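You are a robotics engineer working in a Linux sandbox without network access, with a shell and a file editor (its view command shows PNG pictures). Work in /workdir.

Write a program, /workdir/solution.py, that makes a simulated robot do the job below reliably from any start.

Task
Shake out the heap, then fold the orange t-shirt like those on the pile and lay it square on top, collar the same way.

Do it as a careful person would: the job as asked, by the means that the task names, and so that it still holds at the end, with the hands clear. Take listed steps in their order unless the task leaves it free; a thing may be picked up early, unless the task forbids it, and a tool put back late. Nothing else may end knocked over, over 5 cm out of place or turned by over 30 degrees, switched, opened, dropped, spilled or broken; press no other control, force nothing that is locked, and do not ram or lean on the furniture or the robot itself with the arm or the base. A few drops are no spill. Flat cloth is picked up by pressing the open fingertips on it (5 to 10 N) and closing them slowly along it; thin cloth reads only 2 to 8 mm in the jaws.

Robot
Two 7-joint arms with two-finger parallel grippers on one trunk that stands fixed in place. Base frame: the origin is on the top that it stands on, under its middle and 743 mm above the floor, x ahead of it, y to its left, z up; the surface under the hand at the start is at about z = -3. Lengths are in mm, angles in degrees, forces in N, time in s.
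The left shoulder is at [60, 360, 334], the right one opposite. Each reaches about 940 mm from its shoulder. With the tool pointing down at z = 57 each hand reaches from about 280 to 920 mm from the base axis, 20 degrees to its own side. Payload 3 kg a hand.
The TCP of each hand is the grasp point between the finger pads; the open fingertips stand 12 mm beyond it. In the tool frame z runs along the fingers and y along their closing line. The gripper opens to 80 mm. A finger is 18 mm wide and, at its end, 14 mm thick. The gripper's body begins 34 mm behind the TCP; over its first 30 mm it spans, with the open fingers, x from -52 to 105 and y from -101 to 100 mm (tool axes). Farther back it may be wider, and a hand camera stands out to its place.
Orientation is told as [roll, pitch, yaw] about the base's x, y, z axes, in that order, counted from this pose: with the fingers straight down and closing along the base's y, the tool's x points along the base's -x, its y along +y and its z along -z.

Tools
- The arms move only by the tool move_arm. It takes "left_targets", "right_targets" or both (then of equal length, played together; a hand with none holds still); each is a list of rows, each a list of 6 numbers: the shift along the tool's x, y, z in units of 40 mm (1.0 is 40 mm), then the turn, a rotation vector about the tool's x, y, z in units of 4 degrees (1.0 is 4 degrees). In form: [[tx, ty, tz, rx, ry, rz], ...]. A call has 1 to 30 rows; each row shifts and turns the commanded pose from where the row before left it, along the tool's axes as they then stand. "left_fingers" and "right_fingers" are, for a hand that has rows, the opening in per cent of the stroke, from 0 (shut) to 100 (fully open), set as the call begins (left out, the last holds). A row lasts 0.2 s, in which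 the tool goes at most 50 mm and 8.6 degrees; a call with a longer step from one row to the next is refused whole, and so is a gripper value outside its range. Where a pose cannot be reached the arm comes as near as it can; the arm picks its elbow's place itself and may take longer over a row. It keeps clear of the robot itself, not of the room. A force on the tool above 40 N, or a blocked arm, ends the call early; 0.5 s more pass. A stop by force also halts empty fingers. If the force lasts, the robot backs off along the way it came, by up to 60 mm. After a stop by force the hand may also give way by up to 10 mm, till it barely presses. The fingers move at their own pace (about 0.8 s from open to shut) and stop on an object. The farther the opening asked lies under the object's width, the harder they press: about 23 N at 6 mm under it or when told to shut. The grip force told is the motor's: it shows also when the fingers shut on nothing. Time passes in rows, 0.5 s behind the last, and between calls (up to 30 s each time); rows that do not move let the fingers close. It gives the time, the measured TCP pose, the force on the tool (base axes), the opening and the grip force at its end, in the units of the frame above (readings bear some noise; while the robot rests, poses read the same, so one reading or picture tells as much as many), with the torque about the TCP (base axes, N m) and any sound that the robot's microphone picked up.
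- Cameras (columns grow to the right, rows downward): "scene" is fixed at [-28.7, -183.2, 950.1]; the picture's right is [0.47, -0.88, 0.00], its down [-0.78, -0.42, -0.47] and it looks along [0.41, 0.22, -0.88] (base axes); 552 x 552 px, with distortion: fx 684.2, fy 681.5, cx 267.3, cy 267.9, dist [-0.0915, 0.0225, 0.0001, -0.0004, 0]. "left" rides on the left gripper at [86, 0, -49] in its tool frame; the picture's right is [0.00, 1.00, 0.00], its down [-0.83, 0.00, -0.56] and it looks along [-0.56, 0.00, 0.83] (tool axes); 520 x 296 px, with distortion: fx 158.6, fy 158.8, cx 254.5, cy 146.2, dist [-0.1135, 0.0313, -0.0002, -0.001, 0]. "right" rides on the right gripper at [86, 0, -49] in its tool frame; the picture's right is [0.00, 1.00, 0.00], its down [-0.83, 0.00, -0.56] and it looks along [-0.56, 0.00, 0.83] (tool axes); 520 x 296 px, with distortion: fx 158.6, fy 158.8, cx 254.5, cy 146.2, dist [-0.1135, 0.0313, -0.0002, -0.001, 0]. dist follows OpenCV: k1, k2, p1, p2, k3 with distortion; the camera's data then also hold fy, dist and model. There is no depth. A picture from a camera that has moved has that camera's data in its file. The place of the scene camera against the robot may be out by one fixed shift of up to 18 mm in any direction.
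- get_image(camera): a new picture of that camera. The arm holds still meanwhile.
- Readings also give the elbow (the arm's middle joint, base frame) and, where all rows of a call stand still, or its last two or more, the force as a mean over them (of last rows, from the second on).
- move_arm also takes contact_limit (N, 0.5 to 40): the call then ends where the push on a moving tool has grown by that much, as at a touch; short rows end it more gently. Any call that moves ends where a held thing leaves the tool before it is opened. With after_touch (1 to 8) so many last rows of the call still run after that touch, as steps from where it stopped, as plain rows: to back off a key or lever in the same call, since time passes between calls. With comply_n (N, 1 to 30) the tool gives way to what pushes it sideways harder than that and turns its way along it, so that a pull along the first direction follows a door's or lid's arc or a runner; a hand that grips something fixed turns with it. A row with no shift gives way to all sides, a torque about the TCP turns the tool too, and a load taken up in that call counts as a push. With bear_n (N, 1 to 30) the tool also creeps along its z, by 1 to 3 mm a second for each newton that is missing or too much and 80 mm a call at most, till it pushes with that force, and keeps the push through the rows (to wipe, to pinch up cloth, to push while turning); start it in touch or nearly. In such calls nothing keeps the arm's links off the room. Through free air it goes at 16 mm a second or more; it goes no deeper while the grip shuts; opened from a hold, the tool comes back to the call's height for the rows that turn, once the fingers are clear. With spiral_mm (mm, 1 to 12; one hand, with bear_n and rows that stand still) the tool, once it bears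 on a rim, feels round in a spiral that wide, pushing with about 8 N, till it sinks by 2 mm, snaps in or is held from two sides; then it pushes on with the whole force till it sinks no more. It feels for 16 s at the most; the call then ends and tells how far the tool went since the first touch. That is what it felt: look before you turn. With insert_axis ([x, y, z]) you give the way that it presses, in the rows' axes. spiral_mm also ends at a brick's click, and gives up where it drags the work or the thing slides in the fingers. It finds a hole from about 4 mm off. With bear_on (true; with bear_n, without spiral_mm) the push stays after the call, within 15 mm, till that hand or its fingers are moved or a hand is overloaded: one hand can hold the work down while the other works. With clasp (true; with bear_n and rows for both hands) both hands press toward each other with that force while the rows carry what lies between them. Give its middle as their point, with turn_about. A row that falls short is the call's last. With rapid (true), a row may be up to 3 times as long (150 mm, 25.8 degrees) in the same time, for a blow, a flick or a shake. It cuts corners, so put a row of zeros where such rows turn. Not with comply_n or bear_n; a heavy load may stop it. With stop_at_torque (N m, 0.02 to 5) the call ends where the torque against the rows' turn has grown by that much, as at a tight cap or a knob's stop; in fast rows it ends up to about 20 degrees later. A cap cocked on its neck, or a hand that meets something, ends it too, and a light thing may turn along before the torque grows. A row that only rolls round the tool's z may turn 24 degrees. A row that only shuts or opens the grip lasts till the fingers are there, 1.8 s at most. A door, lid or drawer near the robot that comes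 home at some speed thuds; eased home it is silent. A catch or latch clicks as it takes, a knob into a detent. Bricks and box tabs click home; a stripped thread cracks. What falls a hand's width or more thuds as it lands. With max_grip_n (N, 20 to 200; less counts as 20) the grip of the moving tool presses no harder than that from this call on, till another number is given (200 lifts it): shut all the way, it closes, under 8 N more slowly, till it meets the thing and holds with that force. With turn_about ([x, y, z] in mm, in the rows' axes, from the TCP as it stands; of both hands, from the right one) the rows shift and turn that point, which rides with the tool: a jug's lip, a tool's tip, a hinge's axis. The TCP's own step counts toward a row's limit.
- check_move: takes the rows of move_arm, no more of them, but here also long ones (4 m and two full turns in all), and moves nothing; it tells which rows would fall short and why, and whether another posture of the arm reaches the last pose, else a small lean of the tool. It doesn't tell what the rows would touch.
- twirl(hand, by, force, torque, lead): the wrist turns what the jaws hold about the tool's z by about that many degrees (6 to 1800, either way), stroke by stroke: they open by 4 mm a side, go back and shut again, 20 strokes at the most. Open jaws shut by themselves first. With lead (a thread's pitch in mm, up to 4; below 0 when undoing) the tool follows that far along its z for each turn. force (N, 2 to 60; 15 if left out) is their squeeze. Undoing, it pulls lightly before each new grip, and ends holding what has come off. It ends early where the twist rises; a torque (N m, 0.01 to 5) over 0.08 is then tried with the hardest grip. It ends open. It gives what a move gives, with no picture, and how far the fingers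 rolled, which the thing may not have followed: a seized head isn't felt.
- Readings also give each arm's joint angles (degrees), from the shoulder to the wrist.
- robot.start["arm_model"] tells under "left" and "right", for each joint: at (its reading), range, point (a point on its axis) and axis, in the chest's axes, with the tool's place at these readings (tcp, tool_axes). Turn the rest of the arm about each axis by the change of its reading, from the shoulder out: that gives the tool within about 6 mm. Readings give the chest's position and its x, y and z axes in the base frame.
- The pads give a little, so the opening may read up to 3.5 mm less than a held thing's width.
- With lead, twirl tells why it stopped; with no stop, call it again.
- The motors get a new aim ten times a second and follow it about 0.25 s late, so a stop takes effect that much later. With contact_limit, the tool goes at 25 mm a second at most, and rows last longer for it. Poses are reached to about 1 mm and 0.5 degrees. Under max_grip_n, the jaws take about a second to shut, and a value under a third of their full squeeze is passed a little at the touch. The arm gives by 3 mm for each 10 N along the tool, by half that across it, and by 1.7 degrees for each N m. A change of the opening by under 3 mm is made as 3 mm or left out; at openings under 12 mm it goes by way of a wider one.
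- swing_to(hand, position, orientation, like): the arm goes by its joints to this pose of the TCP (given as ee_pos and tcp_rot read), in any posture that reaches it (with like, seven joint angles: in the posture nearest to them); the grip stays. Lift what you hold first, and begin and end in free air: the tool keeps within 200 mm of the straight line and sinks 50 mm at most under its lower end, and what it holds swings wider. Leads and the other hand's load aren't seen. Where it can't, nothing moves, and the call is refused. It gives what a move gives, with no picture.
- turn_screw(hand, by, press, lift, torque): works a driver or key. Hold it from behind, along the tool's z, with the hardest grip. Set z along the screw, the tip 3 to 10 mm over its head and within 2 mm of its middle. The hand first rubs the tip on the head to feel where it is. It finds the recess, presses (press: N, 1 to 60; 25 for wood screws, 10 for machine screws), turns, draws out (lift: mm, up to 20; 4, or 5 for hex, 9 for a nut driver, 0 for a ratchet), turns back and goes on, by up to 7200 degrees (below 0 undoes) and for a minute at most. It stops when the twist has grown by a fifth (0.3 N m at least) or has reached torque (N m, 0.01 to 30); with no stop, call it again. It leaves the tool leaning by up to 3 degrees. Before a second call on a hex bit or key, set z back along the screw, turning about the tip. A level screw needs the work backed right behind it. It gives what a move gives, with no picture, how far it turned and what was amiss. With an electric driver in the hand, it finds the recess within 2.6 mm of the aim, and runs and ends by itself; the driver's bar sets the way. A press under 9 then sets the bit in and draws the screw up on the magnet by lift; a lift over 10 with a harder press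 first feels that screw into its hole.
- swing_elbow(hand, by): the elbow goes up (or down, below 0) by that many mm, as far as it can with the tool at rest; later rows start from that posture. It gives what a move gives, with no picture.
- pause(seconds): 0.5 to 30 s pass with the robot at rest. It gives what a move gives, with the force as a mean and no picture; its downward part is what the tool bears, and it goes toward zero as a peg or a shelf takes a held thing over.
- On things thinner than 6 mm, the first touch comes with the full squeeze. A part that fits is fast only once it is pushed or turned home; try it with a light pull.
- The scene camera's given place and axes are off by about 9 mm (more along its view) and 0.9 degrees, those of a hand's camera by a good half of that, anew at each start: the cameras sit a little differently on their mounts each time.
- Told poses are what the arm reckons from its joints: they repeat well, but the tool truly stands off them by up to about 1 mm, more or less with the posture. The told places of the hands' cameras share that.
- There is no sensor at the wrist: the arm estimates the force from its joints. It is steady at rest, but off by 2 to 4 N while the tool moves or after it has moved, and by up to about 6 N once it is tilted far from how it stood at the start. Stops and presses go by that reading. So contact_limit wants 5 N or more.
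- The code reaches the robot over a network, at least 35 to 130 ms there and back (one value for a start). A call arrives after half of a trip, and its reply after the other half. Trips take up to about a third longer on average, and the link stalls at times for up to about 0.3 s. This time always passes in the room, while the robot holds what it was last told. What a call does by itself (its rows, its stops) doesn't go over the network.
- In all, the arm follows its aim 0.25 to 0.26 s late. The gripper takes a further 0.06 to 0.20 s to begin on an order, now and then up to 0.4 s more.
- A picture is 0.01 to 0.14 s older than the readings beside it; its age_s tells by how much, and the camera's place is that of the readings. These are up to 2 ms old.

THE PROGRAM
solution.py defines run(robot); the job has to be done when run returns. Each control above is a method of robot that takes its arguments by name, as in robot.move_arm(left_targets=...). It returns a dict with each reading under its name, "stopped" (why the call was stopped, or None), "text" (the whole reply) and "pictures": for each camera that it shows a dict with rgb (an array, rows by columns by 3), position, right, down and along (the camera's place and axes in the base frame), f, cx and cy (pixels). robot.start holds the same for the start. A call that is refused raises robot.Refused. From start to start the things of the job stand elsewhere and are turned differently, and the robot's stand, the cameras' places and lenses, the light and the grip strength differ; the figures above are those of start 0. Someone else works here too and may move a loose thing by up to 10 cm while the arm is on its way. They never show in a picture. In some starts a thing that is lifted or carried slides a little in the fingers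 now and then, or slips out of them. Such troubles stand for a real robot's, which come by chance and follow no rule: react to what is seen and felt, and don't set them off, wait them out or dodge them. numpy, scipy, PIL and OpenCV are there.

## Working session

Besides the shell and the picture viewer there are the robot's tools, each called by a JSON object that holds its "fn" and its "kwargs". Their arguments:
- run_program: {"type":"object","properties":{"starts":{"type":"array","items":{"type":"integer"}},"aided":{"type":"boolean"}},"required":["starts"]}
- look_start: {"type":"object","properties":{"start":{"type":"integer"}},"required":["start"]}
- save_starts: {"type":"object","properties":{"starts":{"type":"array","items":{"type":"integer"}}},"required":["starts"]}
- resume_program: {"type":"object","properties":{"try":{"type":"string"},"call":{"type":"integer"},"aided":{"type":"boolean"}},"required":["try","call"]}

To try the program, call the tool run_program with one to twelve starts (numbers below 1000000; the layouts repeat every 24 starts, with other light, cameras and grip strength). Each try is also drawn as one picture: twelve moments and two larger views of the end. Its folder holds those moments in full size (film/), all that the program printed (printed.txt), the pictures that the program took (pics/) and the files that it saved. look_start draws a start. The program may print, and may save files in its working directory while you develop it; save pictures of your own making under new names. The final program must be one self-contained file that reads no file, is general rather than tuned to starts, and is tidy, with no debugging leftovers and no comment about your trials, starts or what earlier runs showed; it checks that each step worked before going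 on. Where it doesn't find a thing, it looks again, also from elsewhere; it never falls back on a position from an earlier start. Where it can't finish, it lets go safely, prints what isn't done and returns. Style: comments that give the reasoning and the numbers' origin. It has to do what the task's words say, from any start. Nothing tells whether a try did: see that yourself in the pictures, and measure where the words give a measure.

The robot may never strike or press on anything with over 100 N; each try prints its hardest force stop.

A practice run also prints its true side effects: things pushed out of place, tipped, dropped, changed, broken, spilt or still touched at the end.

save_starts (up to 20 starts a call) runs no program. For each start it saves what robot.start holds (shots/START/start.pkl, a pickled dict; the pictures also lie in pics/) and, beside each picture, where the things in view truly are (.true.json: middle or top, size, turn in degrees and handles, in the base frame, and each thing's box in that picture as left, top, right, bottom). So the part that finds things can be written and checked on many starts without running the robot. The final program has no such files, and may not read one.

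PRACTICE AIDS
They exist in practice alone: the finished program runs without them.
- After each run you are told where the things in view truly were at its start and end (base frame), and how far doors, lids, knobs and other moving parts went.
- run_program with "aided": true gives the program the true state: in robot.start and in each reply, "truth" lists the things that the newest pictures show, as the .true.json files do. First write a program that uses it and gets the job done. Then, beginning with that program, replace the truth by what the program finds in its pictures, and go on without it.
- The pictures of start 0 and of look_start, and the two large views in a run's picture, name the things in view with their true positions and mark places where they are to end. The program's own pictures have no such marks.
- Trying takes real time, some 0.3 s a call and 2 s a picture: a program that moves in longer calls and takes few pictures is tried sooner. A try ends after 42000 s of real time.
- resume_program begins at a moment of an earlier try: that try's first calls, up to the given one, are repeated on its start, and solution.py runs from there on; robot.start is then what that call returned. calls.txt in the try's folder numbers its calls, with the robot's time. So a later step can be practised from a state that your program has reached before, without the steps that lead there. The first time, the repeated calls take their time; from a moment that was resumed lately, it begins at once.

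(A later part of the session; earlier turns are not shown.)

```bash
cd /workdir; for d in runs/04[678]_start*; do python3 - $d <<'E'
import sys,re,numpy as np
d=sys.argv[1]
try: L=open(d+'/log.txt').read().split('\n')
except: sys.exit()
out=[];n=0;q=None
for l in L:
    l=l.split(' ',1)[-1]
    if l.startswith('FLAT') and out and out[-1]!='#': out.append('#')
    if l.startswith('QUAD'):
        c=np.array(eval(l[5:l.index(']]')+2])); q=np.ptp(c,axis=0); q=((c[2:,0].mean()-c[:2,0].mean()),max(c[0,1]-c[1,1],c[2,1]-c[3,1]))
    if l.startswith('EXT'):
        a=[np.array([float(v) for v in g.replace(',',' ').split()]) for g in re.findall(r'\[([^\]]*)\]',l)]
        lo,hi,sz,f=a[:4]; an=np.radians(abs(f[2])); mis=max(abs(f[0])+101*an,abs(f[1])+122*an)
        out.append(('t' if mis>200 else 'h' if mis>45 else 'P')+f"{sz[0]:.0f}x{sz[1]:.0f}"+(f"({q[0]:.0f}x{q[1]:.0f})" if q and mis<45 else '')); q=None
print(d[5:].replace('_start',':'),' '.join(out))
E
done
```

```text
046:303 t228x200 h243x215 P243x213(210x219)
046:306 t237x198 P250x243(203x201) P255x226(217x187) P251x221(218x195) P249x218(218x198)
046:307 t239x198 t242x198 P239x220(212x217)
046:310 t227x211 # t231x210 h253x263 P245x264(192x263) P248x264(193x268) P263x266(221x207)
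046:318 t232x199 h230x224 P243x256(214x232) P244x260(224x212) P247x260(224x215) P254x259(226x218) #
046:322 t234x192 P244x205(214x194)
046:323 t238x199 P250x222(202x218) # t238x196 h261x219 P253x227(233x191) P254x227(240x193)
046:328 t220x198 P238x197(206x192) P240x206(213x202)
046:385 t247x200 P238x231(214x194)
046:388 t226x198 t204x227 t190x255 P226x272(196x242) P246x273(215x203) P242x272(210x218) P245x271(203x224) # t236x188 t192x214
046:396 
046:431 t235x200 P249x225(200x210) P247x244(228x187) P246x249(227x185) P248x227(234x189)
047:1006 t228x185 h255x209 P239x242(210x201) P241x238(210x202) P239x235(218x180) P242x212(218x180)
047:1008 t230x198 t230x198 P250x216(210x205) P244x216(212x203) P248x215(214x199) P245x215(212x201) # t230x195 P241x230(204x216)
047:1009 t250x209 #
047:1011 t228x194 h251x206 P267x205(218x185) P254x210(233x183) P250x208(234x186)
047:1016 t233x204 P240x219(226x198)
047:1021 t234x189 t236x190 P235x205(205x205)
047:1022 t242x203 t202x216 h248x222 P242x233(210x214) P244x228(212x226)
047:310 t234x198 P239x241(199x232) P242x235(213x235)
047:318 t234x212 h241x229 P261x239(233x183) P263x227(236x192) P269x229(241x191) P265x231(256x193) # t240x188 h249x221 P248x218(214x207) P247x224(220x212)
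047:328 t251x241 # t236x196 P246x203(204x188) P235x225(218x180) P245x229(220x184) P247x216(217x188)
047:388 t246x212 P234x227(204x210)
047:396 
048:2000 t227x197 t228x195 P239x218
048:2001 t506x212 # t236x192 P244x225
048:2002 t236x191 P237x204
048:2003 t236x197 h247x223 P236x223
048:2004 t236x212 P240x236
048:2005 t233x189 t233x190 t234x188 P229x233 P240x239 P239x240 P244x237
048:2006 t227x197 h253x227 P248x226 P238x247 P239x241 # t237x197 h253x234 P250x235 P245x235
048:2007 t228x198 h279x226 P246x212
048:2008 t227x222 P261x268 # t236x205 P237x231 P240x236 # t224x197 P230x243 P240x260 # t227x200 P232x256 P243x244 # t236x210 P231x216 P232x239 P243x233 P241x237
048:2009 t237x208 h252x222 P249x223
048:2010 t239x188 P257x229 h255x231 P245x205 P239x215 P242x211
048:2011 t247x194 P243x224
```

```bash
cd /workdir; diff -rq src /tmp/src048; cat > /tmp/e1.py <<'E'
import sys; sys.path.insert(0,'/workdir/dev')
from ed import *
sub(R,"np.median(reach[(reach > 0) & (abs(along) < 85)])","np.median([0, *reach[(reach > 0) & (abs(along) < 85)]])")
sub(R,'''    collar_aside = abs(packet.to_local(front.to_base(collar))[1]) if front else 42
''','''    # By the print, the collar lies about 8 mm beyond the outline, for the cloth's waves take that up.
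    collar_off = abs(packet.to_local(front.to_base(collar)) - (outline[:, 0].max() + 8, 0)).max() if front else 42
''')
sub(R,'collar_aside - 28}    # an eighth','collar_off - 28}      # an eighth')
sub(P,"off < min(0.7 * misplacement(packet, pile), 30) and (end - start) @ unit(start - packet.origin) > -4","off < worthwhile and (end - start) @ unit(start - packet.origin) > -4")
sub(P,'''    drags = []
''','''    drags, worthwhile = [], np.interp(misplacement(packet, pile), (8, 20, 43), (0, 14, 30))     # each one wrinkles it
''')
sub(P,'''    middles = np.vstack([frame.to_base(folded_edge([0], x))
                         for frame, steps in ((packet, lifting), (goal, laying)) for x, _ in steps])
''','''    far = np.argmax([norm(room.pile.origin - SHOULDER[hand][:2]) for hand in hands])
    # The collar's end swings toward the hand that holds on, by 0.4 of the height at which the other lets go.
    slant = MIRROR[far] * 0.4 * height / LAYING[0, 0]
    middles = np.vstack([*(packet.to_base(folded_edge([0], x)) for x, _ in lifting),
                         *(goal.to_base(folded_edge([slant * x], x)) for x, _ in laying)])
''')
sub(P,'''                 [-EDGE_TILT, -5] + [0] * 7 + [-5, -15, -15])
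    far = np.argmax([norm(room.pile.origin - SHOULDER[hand][:2]) for hand in hands])
''','''                 [-EDGE_TILT, -5] + [0] * 7 + [-5, -15, -15])
''')
E
python3 /tmp/e1.py; bash dev/build.sh dev/hook.py dev/h2.py; cat > dev/t61.py <<'E'
import sys; sys.path.insert(0,'/workdir/dev')
from show import *
import sol; sol.log=lambda *a:None
from multiprocessing import Pool
np.set_printoptions(precision=0,suppress=True,linewidth=200)
def one(a):
    s,n=a; d=loadlook(f'runs/{s}/look{n:02d}.pkl'); P=d['pile']; room=Room(d['table'],P)
    k=0
    for l in open(f'runs/{s}/log.txt'):
        w=l.split()
        if len(w)>2 and w[1]=='LOOK': k=int(w[2])
        if len(w)>2 and w[1]=='EXT' and k==n: f=[float(v) for v in re.search(r'frame \[([^\]]*)\]',l)[1].split()]
    pl=carry_plans(room,P.moved(f[:2],f[2]),15,-150)
    w=pl[0][1]; m=P.to_local(np.mean([v[:,:2] for v in w.values()],0))[7:]
    return f'{s}:{n} {[round(p[0]) for p in pl]} {np.int32(m).tolist()}'
print('\n'.join(Pool(2).map(one,[('048_start2008',38),('048_start2008',57),('048_start2008',74),('048_start2008',103),('048_start2003',10),('048_start2006',12),('048_start2007',11),('048_start2009',11),('048_start2010',26),('047_start318',55),('047_start310',11),('048_start2011',13)])))
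E
OMP_NUM_THREADS=1 OPENBLAS_NUM_THREADS=1 python3 dev/t61.py
```

```text
multiprocessing.pool.RemoteTraceback: 
"""
Traceback (most recent call last):
  File "/workdir/dev/t61.py", line 13, in one
    pl=carry_plans(room,P.moved(f[:2],f[2]),15,-150)
  File "/workdir/dev/sol.py", line 1589, in carry_plans
    plans.append(eased(room, course, numbers, wanted))
                 ~~~~~^^^^^^^^^^^^^^^^^^^^^^^^^^^^^^^
  File "/workdir/dev/sol.py", line 1277, in eased
    log('eased', round(-norm(shortfalls(best))[0]), best[0, :len(guess)], list(first), abs(best)[0, len(guess):].reshape(-1, 3).max(0), why(room, part(leaning(best)[0], 0)))
                                                                                                                                        ^^^
NameError: name 'why' is not defined
"""

The above exception was the direct cause of the following exception:

Traceback (most recent call last):
  File "/workdir/dev/t61.py", line 16, in <module>
    print('\n'.join(Pool(2).map(one,[('048_start2008',38),('048_start2008',57),('048_start2008',74),('048_start2008',103),('048_start2003',10),('048_start2006',12),('048_start2007',11),('048_start2009',11),('048_start2010',26),('047_start318',55),('047_start310',11),('048_start2011',13)])))
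                    ~~~~~~~~~~~^^^^^^^^^^^^^^^^^^^^^^^^^^^^^^^^^^^^^^^^^^^^^^^^^^^^^^^^^^^^^^^^^^^^^^^^^^^^^^^^^^^^^^^^^^^^^^^^^^^^^^^^^^^^^^^^^^^^^^^^^^^^^^^^^^^^^^^^^^^^^^^^^^^^^^^^^^^^^^^^^^^^^^^^^^^^^^^^^^^^^^^^^^^^^^^^^^^^^^^^^^^^^^^^^^^^^^^^^^^^^^^^^^^^^^^^^^^^^^^^^^^^^^^^^^^^^^^^^^
NameError: name 'why' is not defined
```

```bash
cd /workdir; sed -i 's/sol.log=lambda \*a:None/sol.log=sol.why=lambda *a:None/' dev/t61.py; OMP_NUM_THREADS=1 OPENBLAS_NUM_THREADS=1 python3 dev/t61.py 2>&1 | cut -c1-200
```

```text
048_start2008:38 [-41, -43, -51, -57] [[128, -14], [44, -8], [-52, -2], [-68, -5], [-85, -3]]
048_start2008:57 [-43, -49, -49, -62] [[125, -13], [41, -8], [-55, -2], [-71, -5], [-89, -3]]
048_start2008:74 [-37, -42, -49, -56] [[126, -20], [42, -10], [-46, 0], [-62, -6], [-80, -2]]
048_start2008:103 [-30, -41, -48, -62] [[121, -27], [37, -17], [-42, -11], [-58, -22], [-75, -18]]
048_start2003:10 [-14, -15, -15, -15] [[142, -20], [58, -13], [-29, -7], [-45, -14], [-63, -11]]
048_start2006:12 [-23, -23, -29, -30] [[233, -52], [158, -15], [70, 28], [54, 32], [39, 40]]
048_start2007:11 [-17, -20, -22, -24] [[227, -50], [151, -14], [64, 27], [48, 30], [32, 38]]
048_start2009:11 [-23, -29, -35, -38] [[144, -25], [61, -12], [-24, 0], [-40, -7], [-57, -2]]
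048_start2010:26 [-18, -19, -19, -19] [[140, -28], [57, -12], [-25, 0], [-42, -6], [-59, -1]]
047_start318:55 [-21, -21, -21, -21] [[274, -43], [193, -19], [107, 3], [90, 0], [74, 6]]
047_start310:11 [-22, -23, -23, -24] [[130, -29], [47, -15], [-31, -6], [-48, -16], [-65, -11]]
048_start2011:13 [-1] [[114, 0], [29, 0], [-72, 0], [-104, 0], [-139, 0]]
```

```bash
cd /workdir; cat src/10_base.py | sed -n 1,60p; sed -n '/^    z = \[ON_TABLE, 55/,/^def stroke_plans/p' src/40_plan.py
```

```text
"""Shake out a crumpled t-shirt, fold it like those on the pile and lay it on top.

1. The hand cameras find the table, the pile (by its print) and the heap (by its colour).
2. The shirt is hung up, shaken and laid down: by one tip, then by its two ends, then by the ends
   of an edge, till it lies flat on its front. Pleats are stroked out.
3. Two hands fold in each side, then the collar's half over the rest, which brings the front up.
4. Two hands carry it by its folded edge onto the pile, and one draws it square.

The shirt is looked at after every step; if it has come out untidy, the job begins anew. The arms
have little room between the mast, the pile and each other, so each move is first worked out on a
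model of the arms and then put to check_move.

Lengths are in mm, angles in degrees, forces in N; places are in the base frame.
"""
import contextlib
import functools
import itertools
import re

import cv2
import numpy as np
from scipy import ndimage, optimize
from scipy.sparse import csgraph
from scipy.spatial.transform import Rotation

HANDS = ("left", "right")
SIDE = {"left": 1, "right": -1}
OTHER = {"left": "right", "right": "left"}


class Trouble(Exception):
    """A step did not work; the job looks at the shirt again and goes on from there."""


# ---------------------------------------------------------------- plane geometry

def norm(v):
    return np.linalg.norm(v, axis=-1)


def unit(v):
    v = np.asarray(v, float)
    return v / np.maximum(norm(v), 1e-9)[..., None]


def heading(angle):
    return np.stack([np.cos(np.radians(angle)), np.sin(np.radians(angle))], -1)


def angle_of(v):
    return np.degrees(np.arctan2(v[..., 1], v[..., 0]))


def wrap(angle):
    return (angle + 180) % 360 - 180


def left_of(v):
    return np.stack([-v[..., 1], v[..., 0]], -1)

    z = [ON_TABLE, 55, *top * np.array([0.55, 0.8, 0.95, 1, 1, 1]), *np.interp(laid, (0, 1), (length + 15, 23))]
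    spans = np.where(np.arange(len(z)) <= HANGING, norm(points[0] - points[-1]), width)
    plans, checked = [], [*range(2, len(z)), 8.3, 8.7, 9.5]       # also within the long legs of laying
    for turn in ((places[:, 2] - angle) % 360 - extra for extra in (0, 360)):
        angles = angle + carried * turn[:, None]
        holds = hold(abreast(xy, angles, spans), z, angles)
        holds[:, 3:-2, :, 2] += lead * MIRROR
        holds[:, -2:, :, :2] += lead * MIRROR[:, None] * heading(angles[:, -2:, None])
        for ways in room.manned(holds):
            at_pinch = min(room.margin(part(ways, np.s_[0, :1])), *room.fingers(holds[0, 0]))
            if at_pinch > -30:
                reach = room.margin({hand: along_way(way, checked) for hand, way in ways.items()})
                # The tighter of the place and the way counts; the other only if it lacks room too.
                scores = np.minimum(merits, reach + 5) + np.minimum(np.maximum(merits, reach), 0)
                scores += min(at_pinch, 10) - abs(turn) / 20
                plans += [(scores[k], part(ways, k)) for k in best_by_heading(places, scores, 15, 1) if reach[k] > -50]
    return plans


def plans_by_tip(room, cloth, tips):
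    """Hung from one point, the shirt is drawn into a strip whose far end is a corner."""
    places = room.places(box(-DIAGONAL, 20, -100, 100), lambda places: np.min(
        [room.holding(pinch_at((0, 0), (-490, y)), places) for y in (-70, 70)], axis=0))
    for tip in tips:
        yield [(score - abs(askew) / 2, ways) for askew in (0, -45, 45, 90) for score, ways in
               lay_plans(room, room.grip(cloth, tip, 16)[None], angle_of(tip - cloth.middle) + 90 + askew,
                         cloth.middle, DIAGONAL - 15, 0, *places)]


def plans_by_ends(room, cloth):
    """Drawn taut between two corners, the shirt hangs flat but for one fold."""
    points = np.array([room.grip(cloth, end, 14) for end in cloth.ends()])
    # The other corners then lie about 330 behind the hands and 120 to 160 from the middle.
    half = np.array([[10, 290], [-150, 270], [-340, 165]])
    next_grips = [((0, 260), (-315, 120)), ((0, -260), (-315, -120)), ((-325, 160), (-325, -160))]

    def later(places):
        grips = [room.holding(pinch_at(*pair), places) for pair in next_grips]
        return np.min([*grips, 3 * room.laying(320, DIAGONAL, places)], axis=0)

    places = room.places(np.vstack([half, half[::-1] * MIRROR]), later)
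    return [plan for pair in (points, points[::-1]) for plan in
            lay_plans(room, pair, angle_of(pair[0] - pair[1]) - 90, cloth.middle, 320, DIAGONAL, *places)]


# Corners with the direction in which they jut out, and pairs of them that the whole shirt can
# hang from, with the heading on which it is then laid and a cost: from the shoulders, the sleeves
# flop over. From a cuff it hangs with the hem nearly plumb, or the hem would fall into a pleat.
CORNERS = {"hem": (HEM, heading(140)), "cuff": (CUFF, heading(80)), "shoulder": (SHOULDER_SEAM - (-4, 14), heading(20))}
EDGES = ((("hem", -1), ("hem", 1), 180, 20), (("shoulder", 1), ("shoulder", -1), 0, 45),
         (("hem", 1), ("cuff", 1), 95, 0), (("cuff", -1), ("hem", -1), -95, 0))


def plans_by_edge(room, cloth, lie, held):
    """Hung from both ends of an edge, the shirt comes to lie flat; it is to lie on its front."""
    def later(places):
        sides = np.minimum(side_fold_merits(room, places), AMPLE)
        again = room.holding(pinch_at(HEM - (-18, 18), (HEM - (-18, 18)) * MIRROR), places)
        return np.maximum(sides.max(0) + np.clip(sides.min(0), -80, 0) / 8, np.minimum(again, 0) - 30)

    frames, merits = room.places(FLAT.outline, later)
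    front_up = cloth.shows_print() == (lie.past_fold(PRINT) < 0)
    plans = []
    for *ends, toward, cost in EDGES:
        corners, outward = np.stack([np.array(CORNERS[name]) * (1, side) for name, side in ends], 1)
        grips = corners - 24 * outward
        # Where the cloth lies doubled, a pinch catches both parts. A small flap is taken at its crease.
        doubled = (lie.overlap(grips) > -15) & (abs(lie.past_fold(grips)) > 25)
        if doubled.any() and cloth.area < NEARLY_FLAT:
            continue
        tips, aims = (np.where(doubled[:, None], lie.frame.to_base(at), lie.place(at)) for at in (corners, grips))
        points = np.array([room.grip(cloth, cloth.corner(tip, unit(tip - aim)) + aim - tip, 14)
                           for tip, aim in zip(tips, aims)])
        cost += np.maximum(norm(points - aims) - 15, 0).sum() / 3 + 45 * doubled.any()
        # The grip that left the shirt like this would do so again.
        cost += 40 * all(any(norm(point - before) < 90 for before in held) for point in points)
        for flips in (False, True):
            pair, lying, turn = (points[::-1], grips[::-1] * MIRROR, -toward) if flips else (points, grips, toward)
            hands = Frame(lying.mean(0), turn)
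            lead, half = hands.to_local(lying[0])
            places = np.column_stack([in_places(hands.origin, frames), frames[:, 2] + turn])
            plans += [(score - cost - 50 * (flips != front_up), ways) for score, ways in
                      lay_plans(room, pair, angle_of(pair[0] - pair[1]) - 90, cloth.middle,
                                -hands.to_local(FLAT.outline)[:, 0].min(), 2 * half + 20, places, merits, lead)]
    return plans


SPOTS = np.array([spot * (1, side) for spot in (HEM, (CUFF + CUFF_LOW) / 2, NECK + (10, 0)) for side in (1, -1)])
SLIGHT_LACK = np.repeat([18, 22, 11], 2)      # at these spots; a pleat below the neck would end up on top
GROSS_LACK = np.repeat([140, 55, 80], 2)      # more than this is a fold, which no stroke draws out


def lack_at_spots(cloth, frame):
    """How far the flat shirt falls short at the hem's corners, the cuffs and, counted from the hem, the neck."""
    spots = SPOTS.copy()
    for neck in spots[-2:]:
        neck[0] += min(cloth.edge_from(frame, (200, neck[1]), (-1, 0))[0], 15)
    return cloth.lack(frame.to_base(spots))


def stroke_plans(room, cloth, frame, spot, lack):
```

```bash
cd /workdir; sed -i 's/slant = MIRROR\[far\] \* 0.4/slant = -MIRROR[far] * 0.4/' src/40_plan.py; bash dev/build.sh dev/hook.py dev/h2.py; OMP_NUM_THREADS=1 OPENBLAS_NUM_THREADS=1 python3 dev/t61.py 2>&1 | cut -c1-200; sed -i 's/slant = -MIRROR\[far\] \* 0.4/slant = -MIRROR[far] * 0.0/' dev/sol.py;  OMP_NUM_THREADS=1 OPENBLAS_NUM_THREADS=1 python3 dev/t61.py 2>&1 | cut -c1-200; bash dev/build.sh dev/hook.py dev/h2.py
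```

```text
048_start2008:38 [-42, -57, -58, -70] [[114, 16], [30, 10], [-62, 2], [-78, -6], [-95, -8]]
048_start2008:57 [-42, -51, -62, -65] [[115, 17], [31, 11], [-60, 2], [-76, -7], [-93, -9]]
048_start2008:74 [-41, -43, -56, -58] [[137, 10], [53, 11], [-43, 11], [-59, 5], [-77, 4]]
048_start2008:103 [-41, -52, -69, -71] [[115, 17], [31, 11], [-60, 2], [-76, -7], [-94, -9]]
048_start2003:10 [-16, -16, -16, -16] [[146, 22], [62, 13], [-24, 0], [-40, -13], [-57, -17]]
048_start2006:12 [-30, -31, -31, -33] [[234, -15], [153, 7], [66, 28], [47, 23], [29, 26]]
048_start2007:11 [-17, -20, -23, -25] [[234, -21], [154, 3], [63, 32], [45, 30], [28, 35]]
048_start2009:11 [-17, -18, -19, -25] [[148, 22], [64, 13], [-21, 0], [-37, -13], [-55, -17]]
048_start2010:26 [-14, -14, -14, -15] [[152, 9], [68, 13], [-25, 16], [-42, 10], [-60, 9]]
047_start318:55 [-21, -22, -22, -23] [[276, -10], [193, 3], [103, 15], [85, 8], [67, 10]]
047_start310:11 [-21, -21, -22, -22] [[137, 24], [53, 19], [-27, 4], [-44, -12], [-61, -15]]
048_start2011:13 [-1] [[113, 0], [30, 0], [-72, 0], [-104, 0], [-138, 0]]
048_start2008:38 [-41, -52, -58, -65] [[126, 0], [42, 0], [-50, 0], [-66, -7], [-83, -7]]
048_start2008:57 [-42, -45, -56, -57] [[127, 0], [43, 0], [-49, -1], [-65, -8], [-82, -8]]
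048_start2008:74 [-41, -54, -57, -67] [[125, 0], [41, 0], [-50, -1], [-66, -8], [-83, -8]]
048_start2008:103 [-42, -46, -55, -58] [[126, 0], [42, 0], [-49, -1], [-65, -8], [-83, -8]]
048_start2003:10 [-15, -15, -16, -16] [[138, 0], [54, 0], [-31, -4], [-47, -15], [-65, -15]]
048_start2006:12 [-23, -24, -32, -34] [[241, -42], [165, -8], [77, 29], [60, 30], [44, 37]]
048_start2007:11 [-17, -20, -20, -22] [[228, -35], [150, -4], [61, 29], [44, 29], [28, 35]]
048_start2009:11 [-19, -26, -27, -28] [[142, -3], [58, 2], [-25, 3], [-42, -6], [-59, -5]]
048_start2010:26 [-16, -16, -17, -17] [[146, -2], [62, 1], [-21, 0], [-38, -10], [-55, -9]]
047_start318:55 [-21, -21, -21, -24] [[263, -20], [181, -5], [95, 7], [77, 0], [60, 3]]
047_start310:11 [-24, -26, -27, -27] [[130, -2], [46, 1], [-33, -1], [-50, -15], [-67, -14]]
048_start2011:13 [-1] [[114, 0], [29, 0], [-72, 0], [-104, 0], [-139, 0]]
```

```bash
cd /workdir; echo "ATTEMPTS = 2" > dev/h3.py; bash dev/build.sh dev/hook.py dev/h2.py dev/h3.py; tail -2 solution.py; python3 -m py_compile solution.py; rm -rf /tmp/src049; cp -r src /tmp/src049
```

```text
Job.inspect=_inspect2
ATTEMPTS = 2
```

{"fn": "run_program", "kwargs": {"starts": [2008,3005,3011,3014,3015,3016,3017,3018,3022,3038,3040,3046], "aided": false}}

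```text
start 2008: the program ran to its end; ended at 1415 s after 833 calls; force stops 0; side effects: none; picture: runs/049_start2008/film.png
truly, at the start (base frame, mm): orange t-shirt middle [195.0, 28.0, 33.0], its own corners (two of the hem, then the upper outer ends) [[183.0, -36.0, 0.0], [170.0, 32.0, 0.0], [258.0, 107.0, 2.0], [240.0, 30.0, -1.0]], the middle of its top edge [226.0, 24.0, 67.0], 17% lying open
truly, at the end (base frame, mm): orange t-shirt middle [-235.0, -208.0, 53.0], its own corners (two of the hem, then the upper outer ends) [[-157.0, -272.0, 56.0], [-205.0, -309.0, 56.0], [-274.0, -279.0, 47.0], [-188.0, -209.0, 48.0]], the middle of its top edge [-171.0, -300.0, 43.0], 28% lying open; folded orange t-shirt middle [-226.0, -211.0, 29.0], turned -144.0 degrees; folded orange t-shirt middle [-231.0, -228.0, 9.0], turned -147.0 degrees
Laying the folded shirt went wrong: a move was refused: row 1 steps farther than a row can; nothing moved
Beginning anew: the folded shirt doesn't show its collar in the middle
Not done: the shirt does not lie neatly folded on the pile, as the folded shirt is not of the pile's size

start 3005: the program ran to its end; ended at 1584 s after 934 calls; force stops 0; side effects: none; picture: runs/049_start3005/film.png
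truly, at the start (base frame, mm): orange t-shirt middle [223.0, 96.0, 31.0], its own corners (two of the hem, then the upper outer ends) [[202.0, 34.0, -3.0], [198.0, 104.0, -3.0], [296.0, 166.0, 0.0], [267.0, 92.0, -3.0]], the middle of its top edge [253.0, 88.0, 65.0], 17% lying open
truly, at the end (base frame, mm): orange t-shirt middle [-238.0, -30.0, 49.0], its own corners (two of the hem, then the upper outer ends) [[-125.0, -83.0, 52.0], [-169.0, -140.0, 54.0], [-288.0, -113.0, 38.0], [-241.0, -71.0, 54.0]], the middle of its top edge [-142.0, -85.0, 56.0], 29% lying open; folded orange t-shirt middle [-220.0, -60.0, 27.0], turned -129.0 degrees; folded orange t-shirt middle [-202.0, -74.0, 6.0], turned -131.0 degrees
Laying the folded shirt went wrong: stopped in row 11 (left hand): the arm was blocked (arm near the other arm); the commanded pose is now the measured one
Beginning anew: the folded shirt has cloth sticking out
Not done: the shirt does not lie neatly folded on the pile, as the folded shirt doesn't show its collar in the middle

start 3011: the program ran to its end; ended at 1329 s after 779 calls; force stops 0; side effects: none; picture: runs/049_start3011/film.png
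truly, at the start (base frame, mm): orange t-shirt middle [330.0, 77.0, 30.0], its own corners (two of the hem, then the upper outer ends) [[277.0, 39.0, -4.0], [314.0, 98.0, -4.0], [430.0, 91.0, -1.0], [363.0, 47.0, -4.0]], the middle of its top edge [349.0, 53.0, 63.0], 17% lying open
truly, at the end (base frame, mm): orange t-shirt middle [-182.0, -153.0, 45.0], its own corners (two of the hem, then the upper outer ends) [[-103.0, -194.0, -3.0], [-188.0, -244.0, -1.0], [-214.0, -235.0, 25.0], [-163.0, -190.0, 40.0]], the middle of its top edge [-135.0, -216.0, -4.0], 26% lying open; folded orange t-shirt middle [-191.0, -75.0, 26.0], turned -160.0 degrees; folded orange t-shirt middle [-199.0, -89.0, 5.0], turned -162.0 degrees
Beginning anew: the folded shirt doesn't show its collar in the middle
Stacking went wrong: the arms are in each other's way
Not done: the shirt does not lie neatly folded on the pile, as the folded shirt is not of the pile's size

start 3014: the program ran to its end; ended at 727 s after 430 calls; force stops 0; side effects: none; picture: runs/049_start3014/film.png
truly, at the start (base frame, mm): orange t-shirt middle [139.0, 68.0, 29.0], its own corners (two of the hem, then the upper outer ends) [[104.0, 14.0, -5.0], [117.0, 82.0, -5.0], [228.0, 117.0, -2.0], [181.0, 52.0, -5.0]], the middle of its top edge [166.0, 53.0, 62.0], 17% lying open
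truly, at the end (base frame, mm): orange t-shirt middle [-309.0, -34.0, 47.0], its own corners (two of the hem, then the upper outer ends) [[-225.0, -114.0, 41.0], [-254.0, -140.0, 55.0], [-276.0, -61.0, 46.0], [-237.0, 20.0, 48.0]], the middle of its top edge [-262.0, -122.0, 53.0], 28% lying open; folded orange t-shirt middle [-317.0, -50.0, 25.0], turned -146.0 degrees; folded orange t-shirt middle [-321.0, -67.0, 4.0], turned -149.0 degrees
The shirt is folded and lies on the pile.

start 3015: the program ran to its end; ended at 674 s after 395 calls; force stops 0; side effects: none; picture: runs/049_start3015/film.png
truly, at the start (base frame, mm): orange t-shirt middle [200.0, 131.0, 32.0], its own corners (two of the hem, then the upper outer ends) [[155.0, 84.0, -2.0], [180.0, 148.0, -2.0], [295.0, 163.0, 1.0], [238.0, 108.0, -2.0]], the middle of its top edge [223.0, 111.0, 65.0], 17% lying open
truly, at the end (base frame, mm): orange t-shirt middle [-258.0, -45.0, 50.0], its own corners (two of the hem, then the upper outer ends) [[-151.0, -85.0, 45.0], [-180.0, -140.0, 48.0], [-272.0, -133.0, 49.0], [-246.0, -89.0, 60.0]], the middle of its top edge [-168.0, -102.0, 45.0], 27% lying open; folded orange t-shirt middle [-260.0, -53.0, 28.0], turned -124.0 degrees; folded orange t-shirt middle [-250.0, -62.0, 7.0], turned -127.0 degrees
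The shirt is folded and lies on the pile.

start 3016: the program ran to its end; ended at 790 s after 446 calls; force stops 0; side effects: none; picture: runs/049_start3016/film.png
truly, at the start (base frame, mm): orange t-shirt middle [194.0, 99.0, 27.0], its own corners (two of the hem, then the upper outer ends) [[182.0, 35.0, -7.0], [169.0, 103.0, -7.0], [257.0, 178.0, -4.0], [239.0, 100.0, -7.0]], the middle of its top edge [225.0, 95.0, 60.0], 17% lying open
truly, at the end (base frame, mm): orange t-shirt middle [-233.0, -132.0, 47.0], its own corners (two of the hem, then the upper outer ends) [[-142.0, -192.0, 42.0], [-195.0, -259.0, 47.0], [-270.0, -191.0, 48.0], [-183.0, -82.0, 45.0]], the middle of its top edge [-166.0, -219.0, 39.0], 28% lying open; folded orange t-shirt middle [-227.0, -140.0, 23.0], turned -144.0 degrees; folded orange t-shirt middle [-232.0, -157.0, 2.0], turned -147.0 degrees
A stroke went wrong: a hand fell short of its aim
The shirt is folded and lies on the pile.

start 3017: the program ran to its end; ended at 1402 s after 839 calls; force stops 0; side effects: none; picture: runs/049_start3017/film.png
truly, at the start (base frame, mm): orange t-shirt middle [299.0, 53.0, 28.0], its own corners (two of the hem, then the upper outer ends) [[261.0, 1.0, -5.0], [277.0, 68.0, -5.0], [389.0, 99.0, -3.0], [340.0, 36.0, -6.0]], the middle of its top edge [325.0, 36.0, 62.0], 17% lying open
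truly, at the end (base frame, mm): orange t-shirt middle [-222.0, -152.0, 46.0], its own corners (two of the hem, then the upper outer ends) [[-99.0, -176.0, 63.0], [-129.0, -259.0, 52.0], [-183.0, -198.0, 42.0], [-218.0, -190.0, 49.0]], the middle of its top edge [-137.0, -210.0, 47.0], 29% lying open; folded orange t-shirt middle [-200.0, -164.0, 24.0], turned -128.0 degrees; folded orange t-shirt middle [-190.0, -174.0, 3.0], turned -131.0 degrees
Beginning anew: the folded shirt is not of the pile's size
Not done: the shirt does not lie neatly folded on the pile, as the folded shirt doesn't show its collar in the middle

start 3018: the program ran to its end; ended at 1664 s after 952 calls; force stops 0; side effects: none; picture: runs/049_start3018/film.png
truly, at the start (base frame, mm): orange t-shirt middle [296.0, 52.0, 30.0], its own corners (two of the hem, then the upper outer ends) [[289.0, -12.0, -3.0], [270.0, 54.0, -3.0], [352.0, 137.0, -1.0], [340.0, 58.0, -4.0]], the middle of its top edge [326.0, 51.0, 64.0], 17% lying open
truly, at the end (base frame, mm): orange t-shirt middle [-189.0, -142.0, 50.0], its own corners (two of the hem, then the upper outer ends) [[-90.0, -171.0, 51.0], [-107.0, -230.0, 46.0], [-148.0, -214.0, 47.0], [-155.0, -42.0, 54.0]], the middle of its top edge [-105.0, -212.0, 45.0], 28% lying open; folded orange t-shirt middle [-197.0, -147.0, 26.0], turned -121.0 degrees; folded orange t-shirt middle [-186.0, -156.0, 6.0], turned -124.0 degrees
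Beginning anew: the folded shirt has cloth sticking out
Not done: the shirt does not lie neatly folded on the pile, as the folded shirt is not of the pile's size

start 3022: the program ran to its end; ended at 1226 s after 755 calls; force stops 0; side effects: none; picture: runs/049_start3022/film.png
truly, at the start (base frame, mm): orange t-shirt middle [214.0, 36.0, 33.0], its own corners (two of the hem, then the upper outer ends) [[211.0, -29.0, -1.0], [188.0, 37.0, -1.0], [266.0, 123.0, 2.0], [258.0, 44.0, -1.0]], the middle of its top edge [245.0, 36.0, 66.0], 17% lying open
truly, at the end (base frame, mm): orange t-shirt middle [-195.0, -146.0, 54.0], its own corners (two of the hem, then the upper outer ends) [[-88.0, -137.0, 51.0], [-87.0, -207.0, 49.0], [-252.0, -185.0, 49.0], [-131.0, -72.0, 47.0]], the middle of its top edge [-106.0, -205.0, 53.0], 26% lying open; folded orange t-shirt middle [-189.0, -154.0, 29.0], turned -106.0 degrees; folded orange t-shirt middle [-178.0, -165.0, 8.0], turned -107.0 degrees
Beginning anew: the folded shirt is not of the pile's size
Not done: the shirt does not lie neatly folded on the pile, as the folded shirt doesn't show its collar in the middle

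start 3038: the program ran to its end; ended at 1730 s after 1064 calls; force stops 0; side effects: none; picture: runs/049_start3038/film.png
truly, at the start (base frame, mm): orange t-shirt middle [139.0, 68.0, 31.0], its own corners (two of the hem, then the upper outer ends) [[104.0, 14.0, -2.0], [117.0, 82.0, -2.0], [228.0, 117.0, 0.0], [181.0, 52.0, -3.0]], the middle of its top edge [166.0, 53.0, 65.0], 17% lying open
truly, at the end (base frame, mm): orange t-shirt middle [-325.0, -29.0, 50.0], its own corners (two of the hem, then the upper outer ends) [[-234.0, -82.0, 49.0], [-286.0, -133.0, 52.0], [-274.0, -114.0, 55.0], [-280.0, -39.0, 42.0]], the middle of its top edge [-269.0, -124.0, 52.0], 27% lying open; folded orange t-shirt middle [-320.0, -41.0, 27.0], turned -140.0 degrees; folded orange t-shirt middle [-321.0, -68.0, 6.0], turned -149.0 degrees
Beginning anew: the folded shirt is not smooth
A shake went wrong: stopped in row 7 (right hand): the arm was blocked (arm near the robot's body); the commanded pose is now the measured one
A shake went wrong: stopped in row 7 (right hand): the arm was blocked (arm near the robot's body); the commanded pose is now the measured one
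The shirt is folded and lies on the pile.

start 3040: the program ran to its end; ended at 1413 s after 866 calls; force stops 0; side effects: none; picture: runs/049_start3040/film.png
truly, at the start (base frame, mm): orange t-shirt middle [265.0, 100.0, 29.0], its own corners (two of the hem, then the upper outer ends) [[253.0, 36.0, -5.0], [239.0, 104.0, -5.0], [328.0, 179.0, -2.0], [309.0, 101.0, -5.0]], the middle of its top edge [296.0, 96.0, 62.0], 17% lying open
truly, at the end (base frame, mm): orange t-shirt middle [-163.0, -141.0, 47.0], its own corners (two of the hem, then the upper outer ends) [[-62.0, -217.0, 42.0], [-138.0, -280.0, 43.0], [-237.0, -221.0, 43.0], [-167.0, -205.0, 45.0]], the middle of its top edge [-92.0, -214.0, 54.0], 28% lying open; folded orange t-shirt middle [-156.0, -139.0, 25.0], turned -144.0 degrees; folded orange t-shirt middle [-161.0, -156.0, 4.0], turned -147.0 degrees
Beginning anew: the folded shirt is not of the pile's size
Not done: the shirt does not lie neatly folded on the pile, as the folded shirt is not of the pile's size

start 3046: the program ran to its end; ended at 1913 s after 1151 calls; force stops 0; side effects: none; picture: runs/049_start3046/film.png
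truly, at the start (base frame, mm): orange t-shirt middle [214.0, 36.0, 27.0], its own corners (two of the hem, then the upper outer ends) [[211.0, -29.0, -6.0], [188.0, 37.0, -6.0], [266.0, 123.0, -4.0], [258.0, 44.0, -7.0]], the middle of its top edge [245.0, 36.0, 61.0], 17% lying open
truly, at the end (base frame, mm): orange t-shirt middle [-190.0, -148.0, 47.0], its own corners (two of the hem, then the upper outer ends) [[-82.0, -143.0, 43.0], [-108.0, -229.0, 44.0], [-168.0, -269.0, 32.0], [-147.0, -141.0, 40.0]], the middle of its top edge [-76.0, -188.0, 36.0], 29% lying open; folded orange t-shirt middle [-186.0, -156.0, 23.0], turned -104.0 degrees; folded orange t-shirt middle [-178.0, -165.0, 2.0], turned -107.0 degrees
Stacking went wrong: stopped in row 6 (left hand): the arm was blocked (arm near the other arm); the commanded pose is now the measured one
Stacking went wrong: stopped in row 1 (left hand): the arm was blocked (arm near the other arm); the commanded pose is now the measured one
Stacking went wrong: stopped in row 3 (left hand): the arm was blocked (arm near the other arm); the commanded pose is now the measured one
Beginning anew: the folded shirt has cloth sticking out
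Not done: the shirt does not lie neatly folded on the pile, as the folded shirt has cloth sticking out
```

```bash
cd /workdir; cat > dev/t62.py <<'E'
import sys,re,numpy as np,glob
for d in sorted(glob.glob(f'runs/{sys.argv[1]}_start*')):
    L=open(d+'/log.txt').read().split('\n')
    out=[];n=0;eas={}
    for l in L:
        l=l.split(' ',1)[-1]
        if l.startswith('LOOK'): n=l.split()[1]
        if l.startswith('FLAT') and out and out[-1]!='\n    #': out.append('\n    #')
        if l.startswith('eased'):
            m=re.match(r'eased (-?\d+) \[([^\]]*)\] (\[.*?\]) \[([^\]]*)\]',l)
            if m and m[2].strip(): eas[m[1]]=','.join(str(round(float(v))) for v in m[2].split()[-3:])
        if l.startswith('READY'): rd=l.split()[1]
        if 'carry>bear' in l: out.append(f'C({rd}:{eas.get(rd)})')
        if 'drag>pull' in l: out.append('D')
        if l.startswith('FAIL') and out and out[-1][0]!='\n': out.append('!')
        if l.startswith('EXT'):
            a=[np.array([float(v) for v in g.replace(',',' ').split()]) for g in re.findall(r'\[([^\]]*)\]',l)]
            lo,hi,sz,f=a[:4]; ex=a[4] if len(a)>4 else [0]
            e=np.array([hi[0]-122,-lo[0]-122,hi[1]-107,-lo[1]-107]); an=np.radians(abs(f[2]))
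            mis=max(abs(f[0])+101*an,abs(f[1])+122*an)
            out.append(f"{n}:t{sz[0]:.0f}x{sz[1]:.0f} x{max(ex):.0f}/{np.argmax(ex)}" if mis>250 else f"{n}:[{f[0]:.0f},{f[1]:.0f},{f[2]:.0f}] L{e[2]:.0f} R{e[3]:.0f} {sz[0]:.0f}x{sz[1]:.0f} x{max(ex):.0f}/{np.argmax(ex)}")
        if l.startswith('TUG'):
            k=np.array([float(v) for v in re.findall(r'\[([^\]]*)\]',l)[1].split()]).reshape(2,2); out.append('T%.0f'%np.linalg.norm(k,axis=1).max())
    print(d[5:].replace('_start',':'),' '.join(out))
E
python3 dev/t62.py 049
```

```text
049:2008 12:t233x199 x-3/3 C(-49:0,0,57) ! 13:[4,-4,-3] L3 R9 240x226 x9/3 T16 14:[-1,-3,0] L11 R9 244x234 x14/4 T9 
    # 28:t230x198 x-3/3 ! C(-95:0,0,53) 29:[12,-8,-2] L0 R26 239x240 x4/1 T13 30:[3,-4,1] L6 R23 242x244 x6/0 T4
049:3005 12:t235x196 x-3/3 C(-17:102,-29,52) ! ! ! 13:[86,7,-0] L13 R-4 238x223 x0/4 D 14:[17,1,-5] L6 R10 246x229 x9/1 T21 15:[7,3,-2] L8 R2 242x223 x1/1 T12 16:[8,-1,-1] L8 R4 234x226 x1/1 T6 D 17:[5,-1,-0] L9 R0 243x224 x5/1 
    # 33:t225x206 x-3/3 C(-22:115,-7,65) 34:[109,-0,-7] L13 R5 223x230 x24/2 D 35:[-2,0,6] L24 R2 244x238 x10/2 T28 36:[-4,12,-2] L18 R0 243x231 x10/4 T21 37:[-7,4,0] L17 R5 241x236 x2/4 T2
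049:3011 10:t234x208 x0/1 C(-16:80,14,34) ! 11:[37,-2,-2] L-8 R1 250x205 x14/4 T40 12:[23,-14,-6] L-15 R24 249x220 x-4/2 T27 13:[21,-17,-6] L-18 R29 245x226 x-3/1 T35 14:[1,-7,-4] L-3 R22 246x225 x14/4 
    # 25:t229x201 x-2/3 C(-24:36,16,68) 26:t195x236 x22/0 C(-59:88,50,68) 27:[90,-17,6] L16 R42 223x275 x37/0
049:3014 12:t235x207 x-3/3 C(-24:126,-50,28) 13:[119,-7,-23] L16 R13 236x212 x-4/2 D 14:[5,11,4] L20 R-9 243x224 x-7/1 T12 15:[0,8,1] L14 R-0 245x228 x-7/1
049:3015 16:t233x202 x-2/3 C(-17:120,-47,38) 17:[117,4,-13] L20 R10 241x216 x-3/1 D 18:[6,10,0] L13 R-8 240x219 x-5/3
049:3016 14:t230x214 x-1/1 ! C(-24:37,-25,65) ! 15:[29,3,-3] L6 R-0 255x219 x-2/1 T40 16:[13,13,8] L24 R-9 246x228 x-4/1 T22 17:[-1,6,5] L16 R-6 249x228 x-3/4
049:3017 10:t236x190 x-3/3 C(-19:24,-25,53) 11:[22,-9,-3] L0 R23 241x236 x5/1 T31 12:[4,4,-3] L21 R13 235x243 x5/0 T21 13:[-5,-3,-2] L9 R20 248x241 x3/0 T8 
    # 28:t221x198 x-3/3 C(-32:32,-2,68) 29:[36,-6,-5] L17 R22 255x251 x14/1 T53 30:[12,-3,4] L13 R14 258x240 x11/4 T21 31:[-1,-6,3] L6 R16 248x235 x5/4 T5 D 32:[-7,-6,2] L2 R15 247x232 x5/4
049:3018 12:t240x194 x-3/3 C(-14:42,-50,45) 13:[28,2,-5] L0 R-1 251x210 x-6/1 T28 14:[10,19,0] L33 R-10 249x237 x4/1 T24 15:[6,6,-2] L19 R5 239x238 x4/1 T10 16:[4,4,2] L20 R-2 240x233 x5/1 
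    # 41:t239x196 x-2/2 C(-18:52,-50,58) 42:[45,2,-8] L27 R23 249x256 x18/0 D 43:[11,8,-2] L36 R20 250x269 x31/0
049:3022 12:t240x196 x-2/3 C(-21:25,-50,68) 13:[18,3,-2] L14 R15 262x242 x6/2 T30 14:[4,13,2] L32 R2 251x247 x9/0 T18 15:[-4,5,1] L26 R13 242x253 x15/0 T1 
    # 28:t238x196 x1/3 C(-30:108,40,62) 29:[105,-9,9] L-12 R22 237x217 x14/4 D 30:[8,-8,6] L9 R7 238x223 x14/4 T34 31:[1,4,1] L3 R2 243x219 x14/4 T8
049:3038 12:t232x205 x-2/3 C(-25:120,-50,39) 13:[103,8,-8] L17 R-13 232x213 x7/4 D 14:[15,0,-8] L7 R-0 236x205 x0/3 T35 15:[2,10,-1] L11 R-9 238x214 x2/3 T9 ! ! 
    # 32:t244x198 x-3/3 C(-50:122,-50,40) 33:[112,-3,-20] L14 R28 242x235 x0/1 D 34:[17,20,6] L48 R-14 252x247 x9/0 T30 35:[1,10,1] L27 R6 246x246 x8/0 T17 36:[-4,6,6] L16 R-2 246x222 x-2/4
049:3040 11:t238x200 x-3/3 C(-13:20,34,43) 12:[15,-9,5] L13 R13 253x237 x-1/0 T24 13:[9,-16,1] L-6 R22 243x229 x14/4 T16 14:[5,-6,1] L19 R24 246x256 x18/0 
    # 29:t238x190 x-3/3 C(-18:19,50,62) 30:[21,0,2] L4 R0 244x218 x-8/3 T22 31:[16,-10,-3] L-4 R23 236x234 x-4/0 T12 32:[12,0,3] L28 R18 246x261 x23/0
049:3046 23:t232x201 x3/3 ! 24:t232x201 x2/3 ! C(-21:24,-50,68) ! 25:t230x196 x-1/3 ! 26:t231x197 x-1/3 ! C(-26:46,-50,68) 27:[36,3,-12] L13 R7 258x223 x4/2 D 28:[10,3,-1] L9 R1 270x224 x3/0 T18 29:[5,3,1] L12 R-1 263x226 x0/1 T19 30:[-2,-3,1] L15 R10 249x238 x1/1 T6 
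    # 41:t248x203 x0/3 C(-43:75,-50,68) 42:[73,9,-8] L22 R-0 260x234 x5/1 D 43:[1,4,-5] L27 R10 256x252 x21/1
```

```bash
cd /workdir; S=200 N=1 C=8 python3 dev/t37.py 049 2008:13 2008:14 2008:29 2008:30 3005:13 3005:14 3005:15 3005:17 3005:34 3005:35 3005:36 3005:37 3011:11 3011:12 3011:13 3011:14 3016:15 3016:16 3016:17 3017:11 3017:12 3017:13 3017:29 3017:32 3018:13 3018:14 3018:15 3018:16 3018:42 3018:43 3022:13 3022:14 3022:29 3022:30 3022:31 3040:12 3040:13 3040:14 3040:30 3040:31 3040:32 3046:27 3046:28 3046:30 3046:42 3046:43 3038:33 3038:34
```

```text
(no output)
```

View /workdir/view/a.jpg

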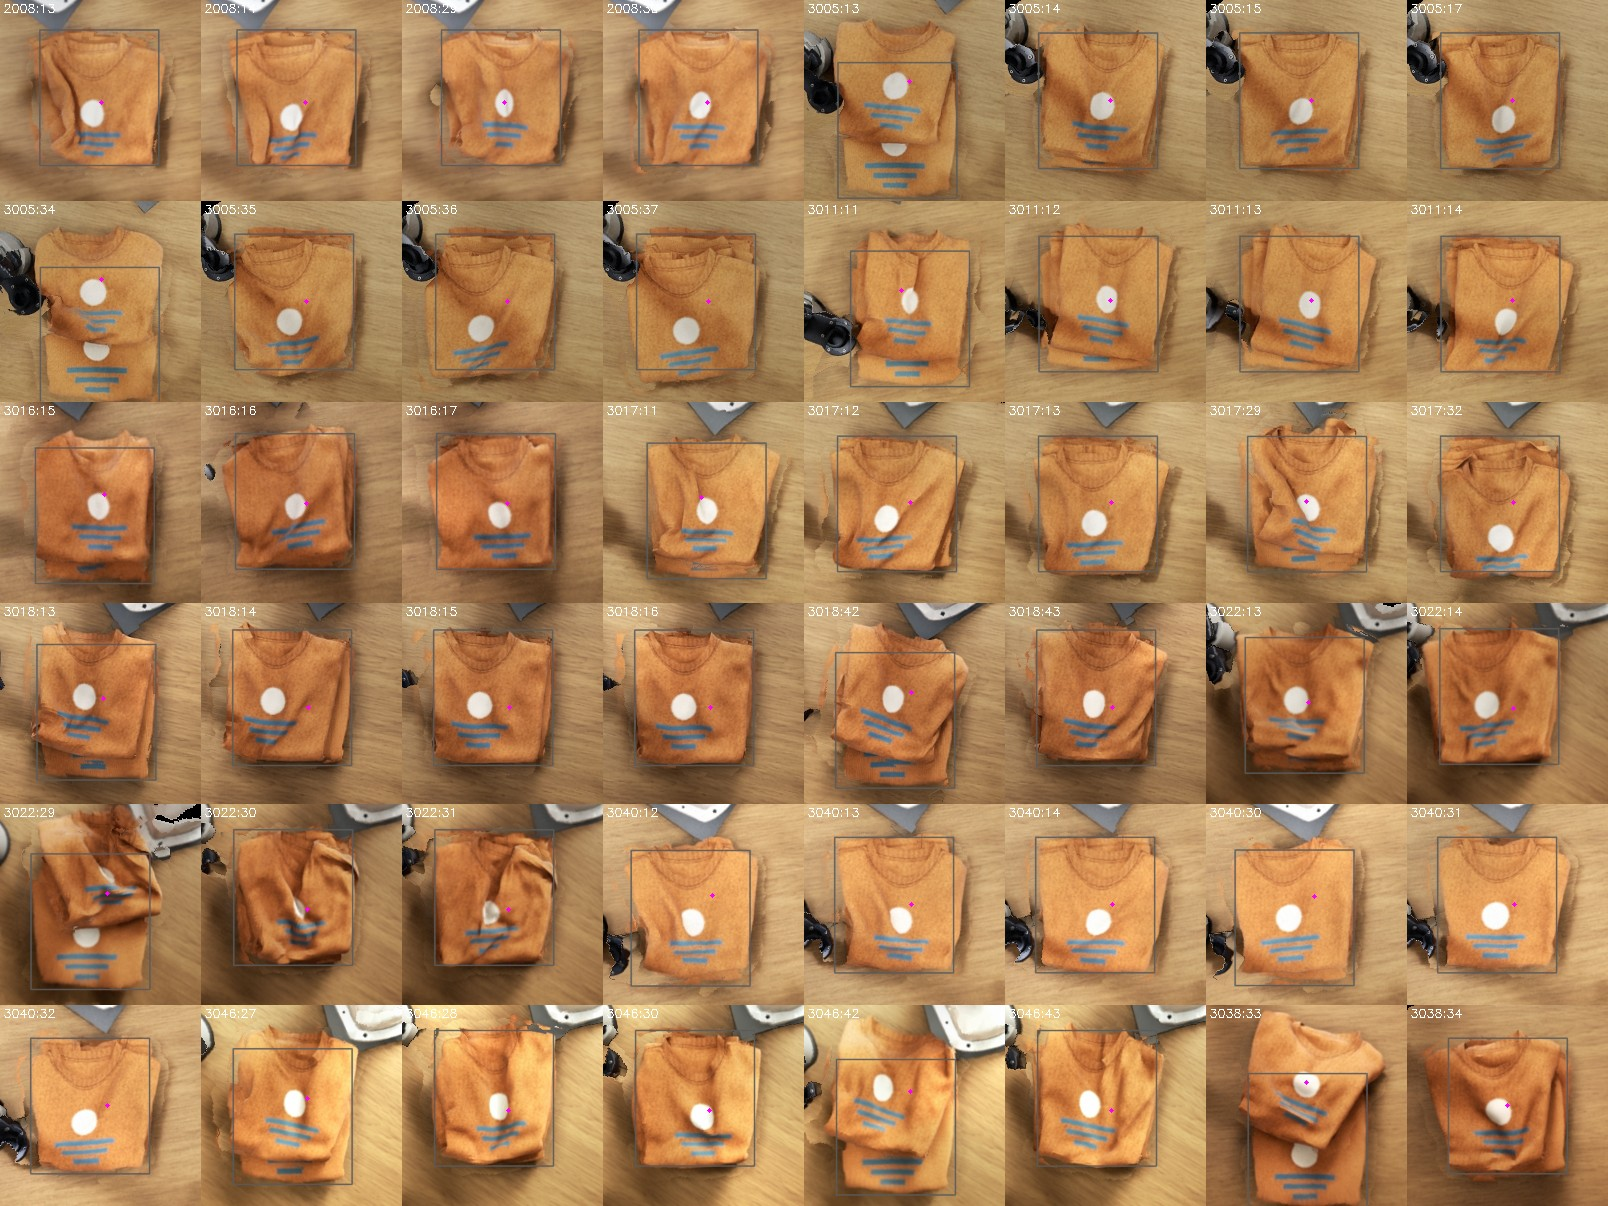

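```bash
cd /workdir; S=260 N=2 C=6 python3 dev/t37.py 049 3018:13 3018:14 3018:16 3040:30 3040:31 3040:32 3022:13 3022:15 3005:14 3005:17 2008:30 3046:30
```

```text
(no output)
```

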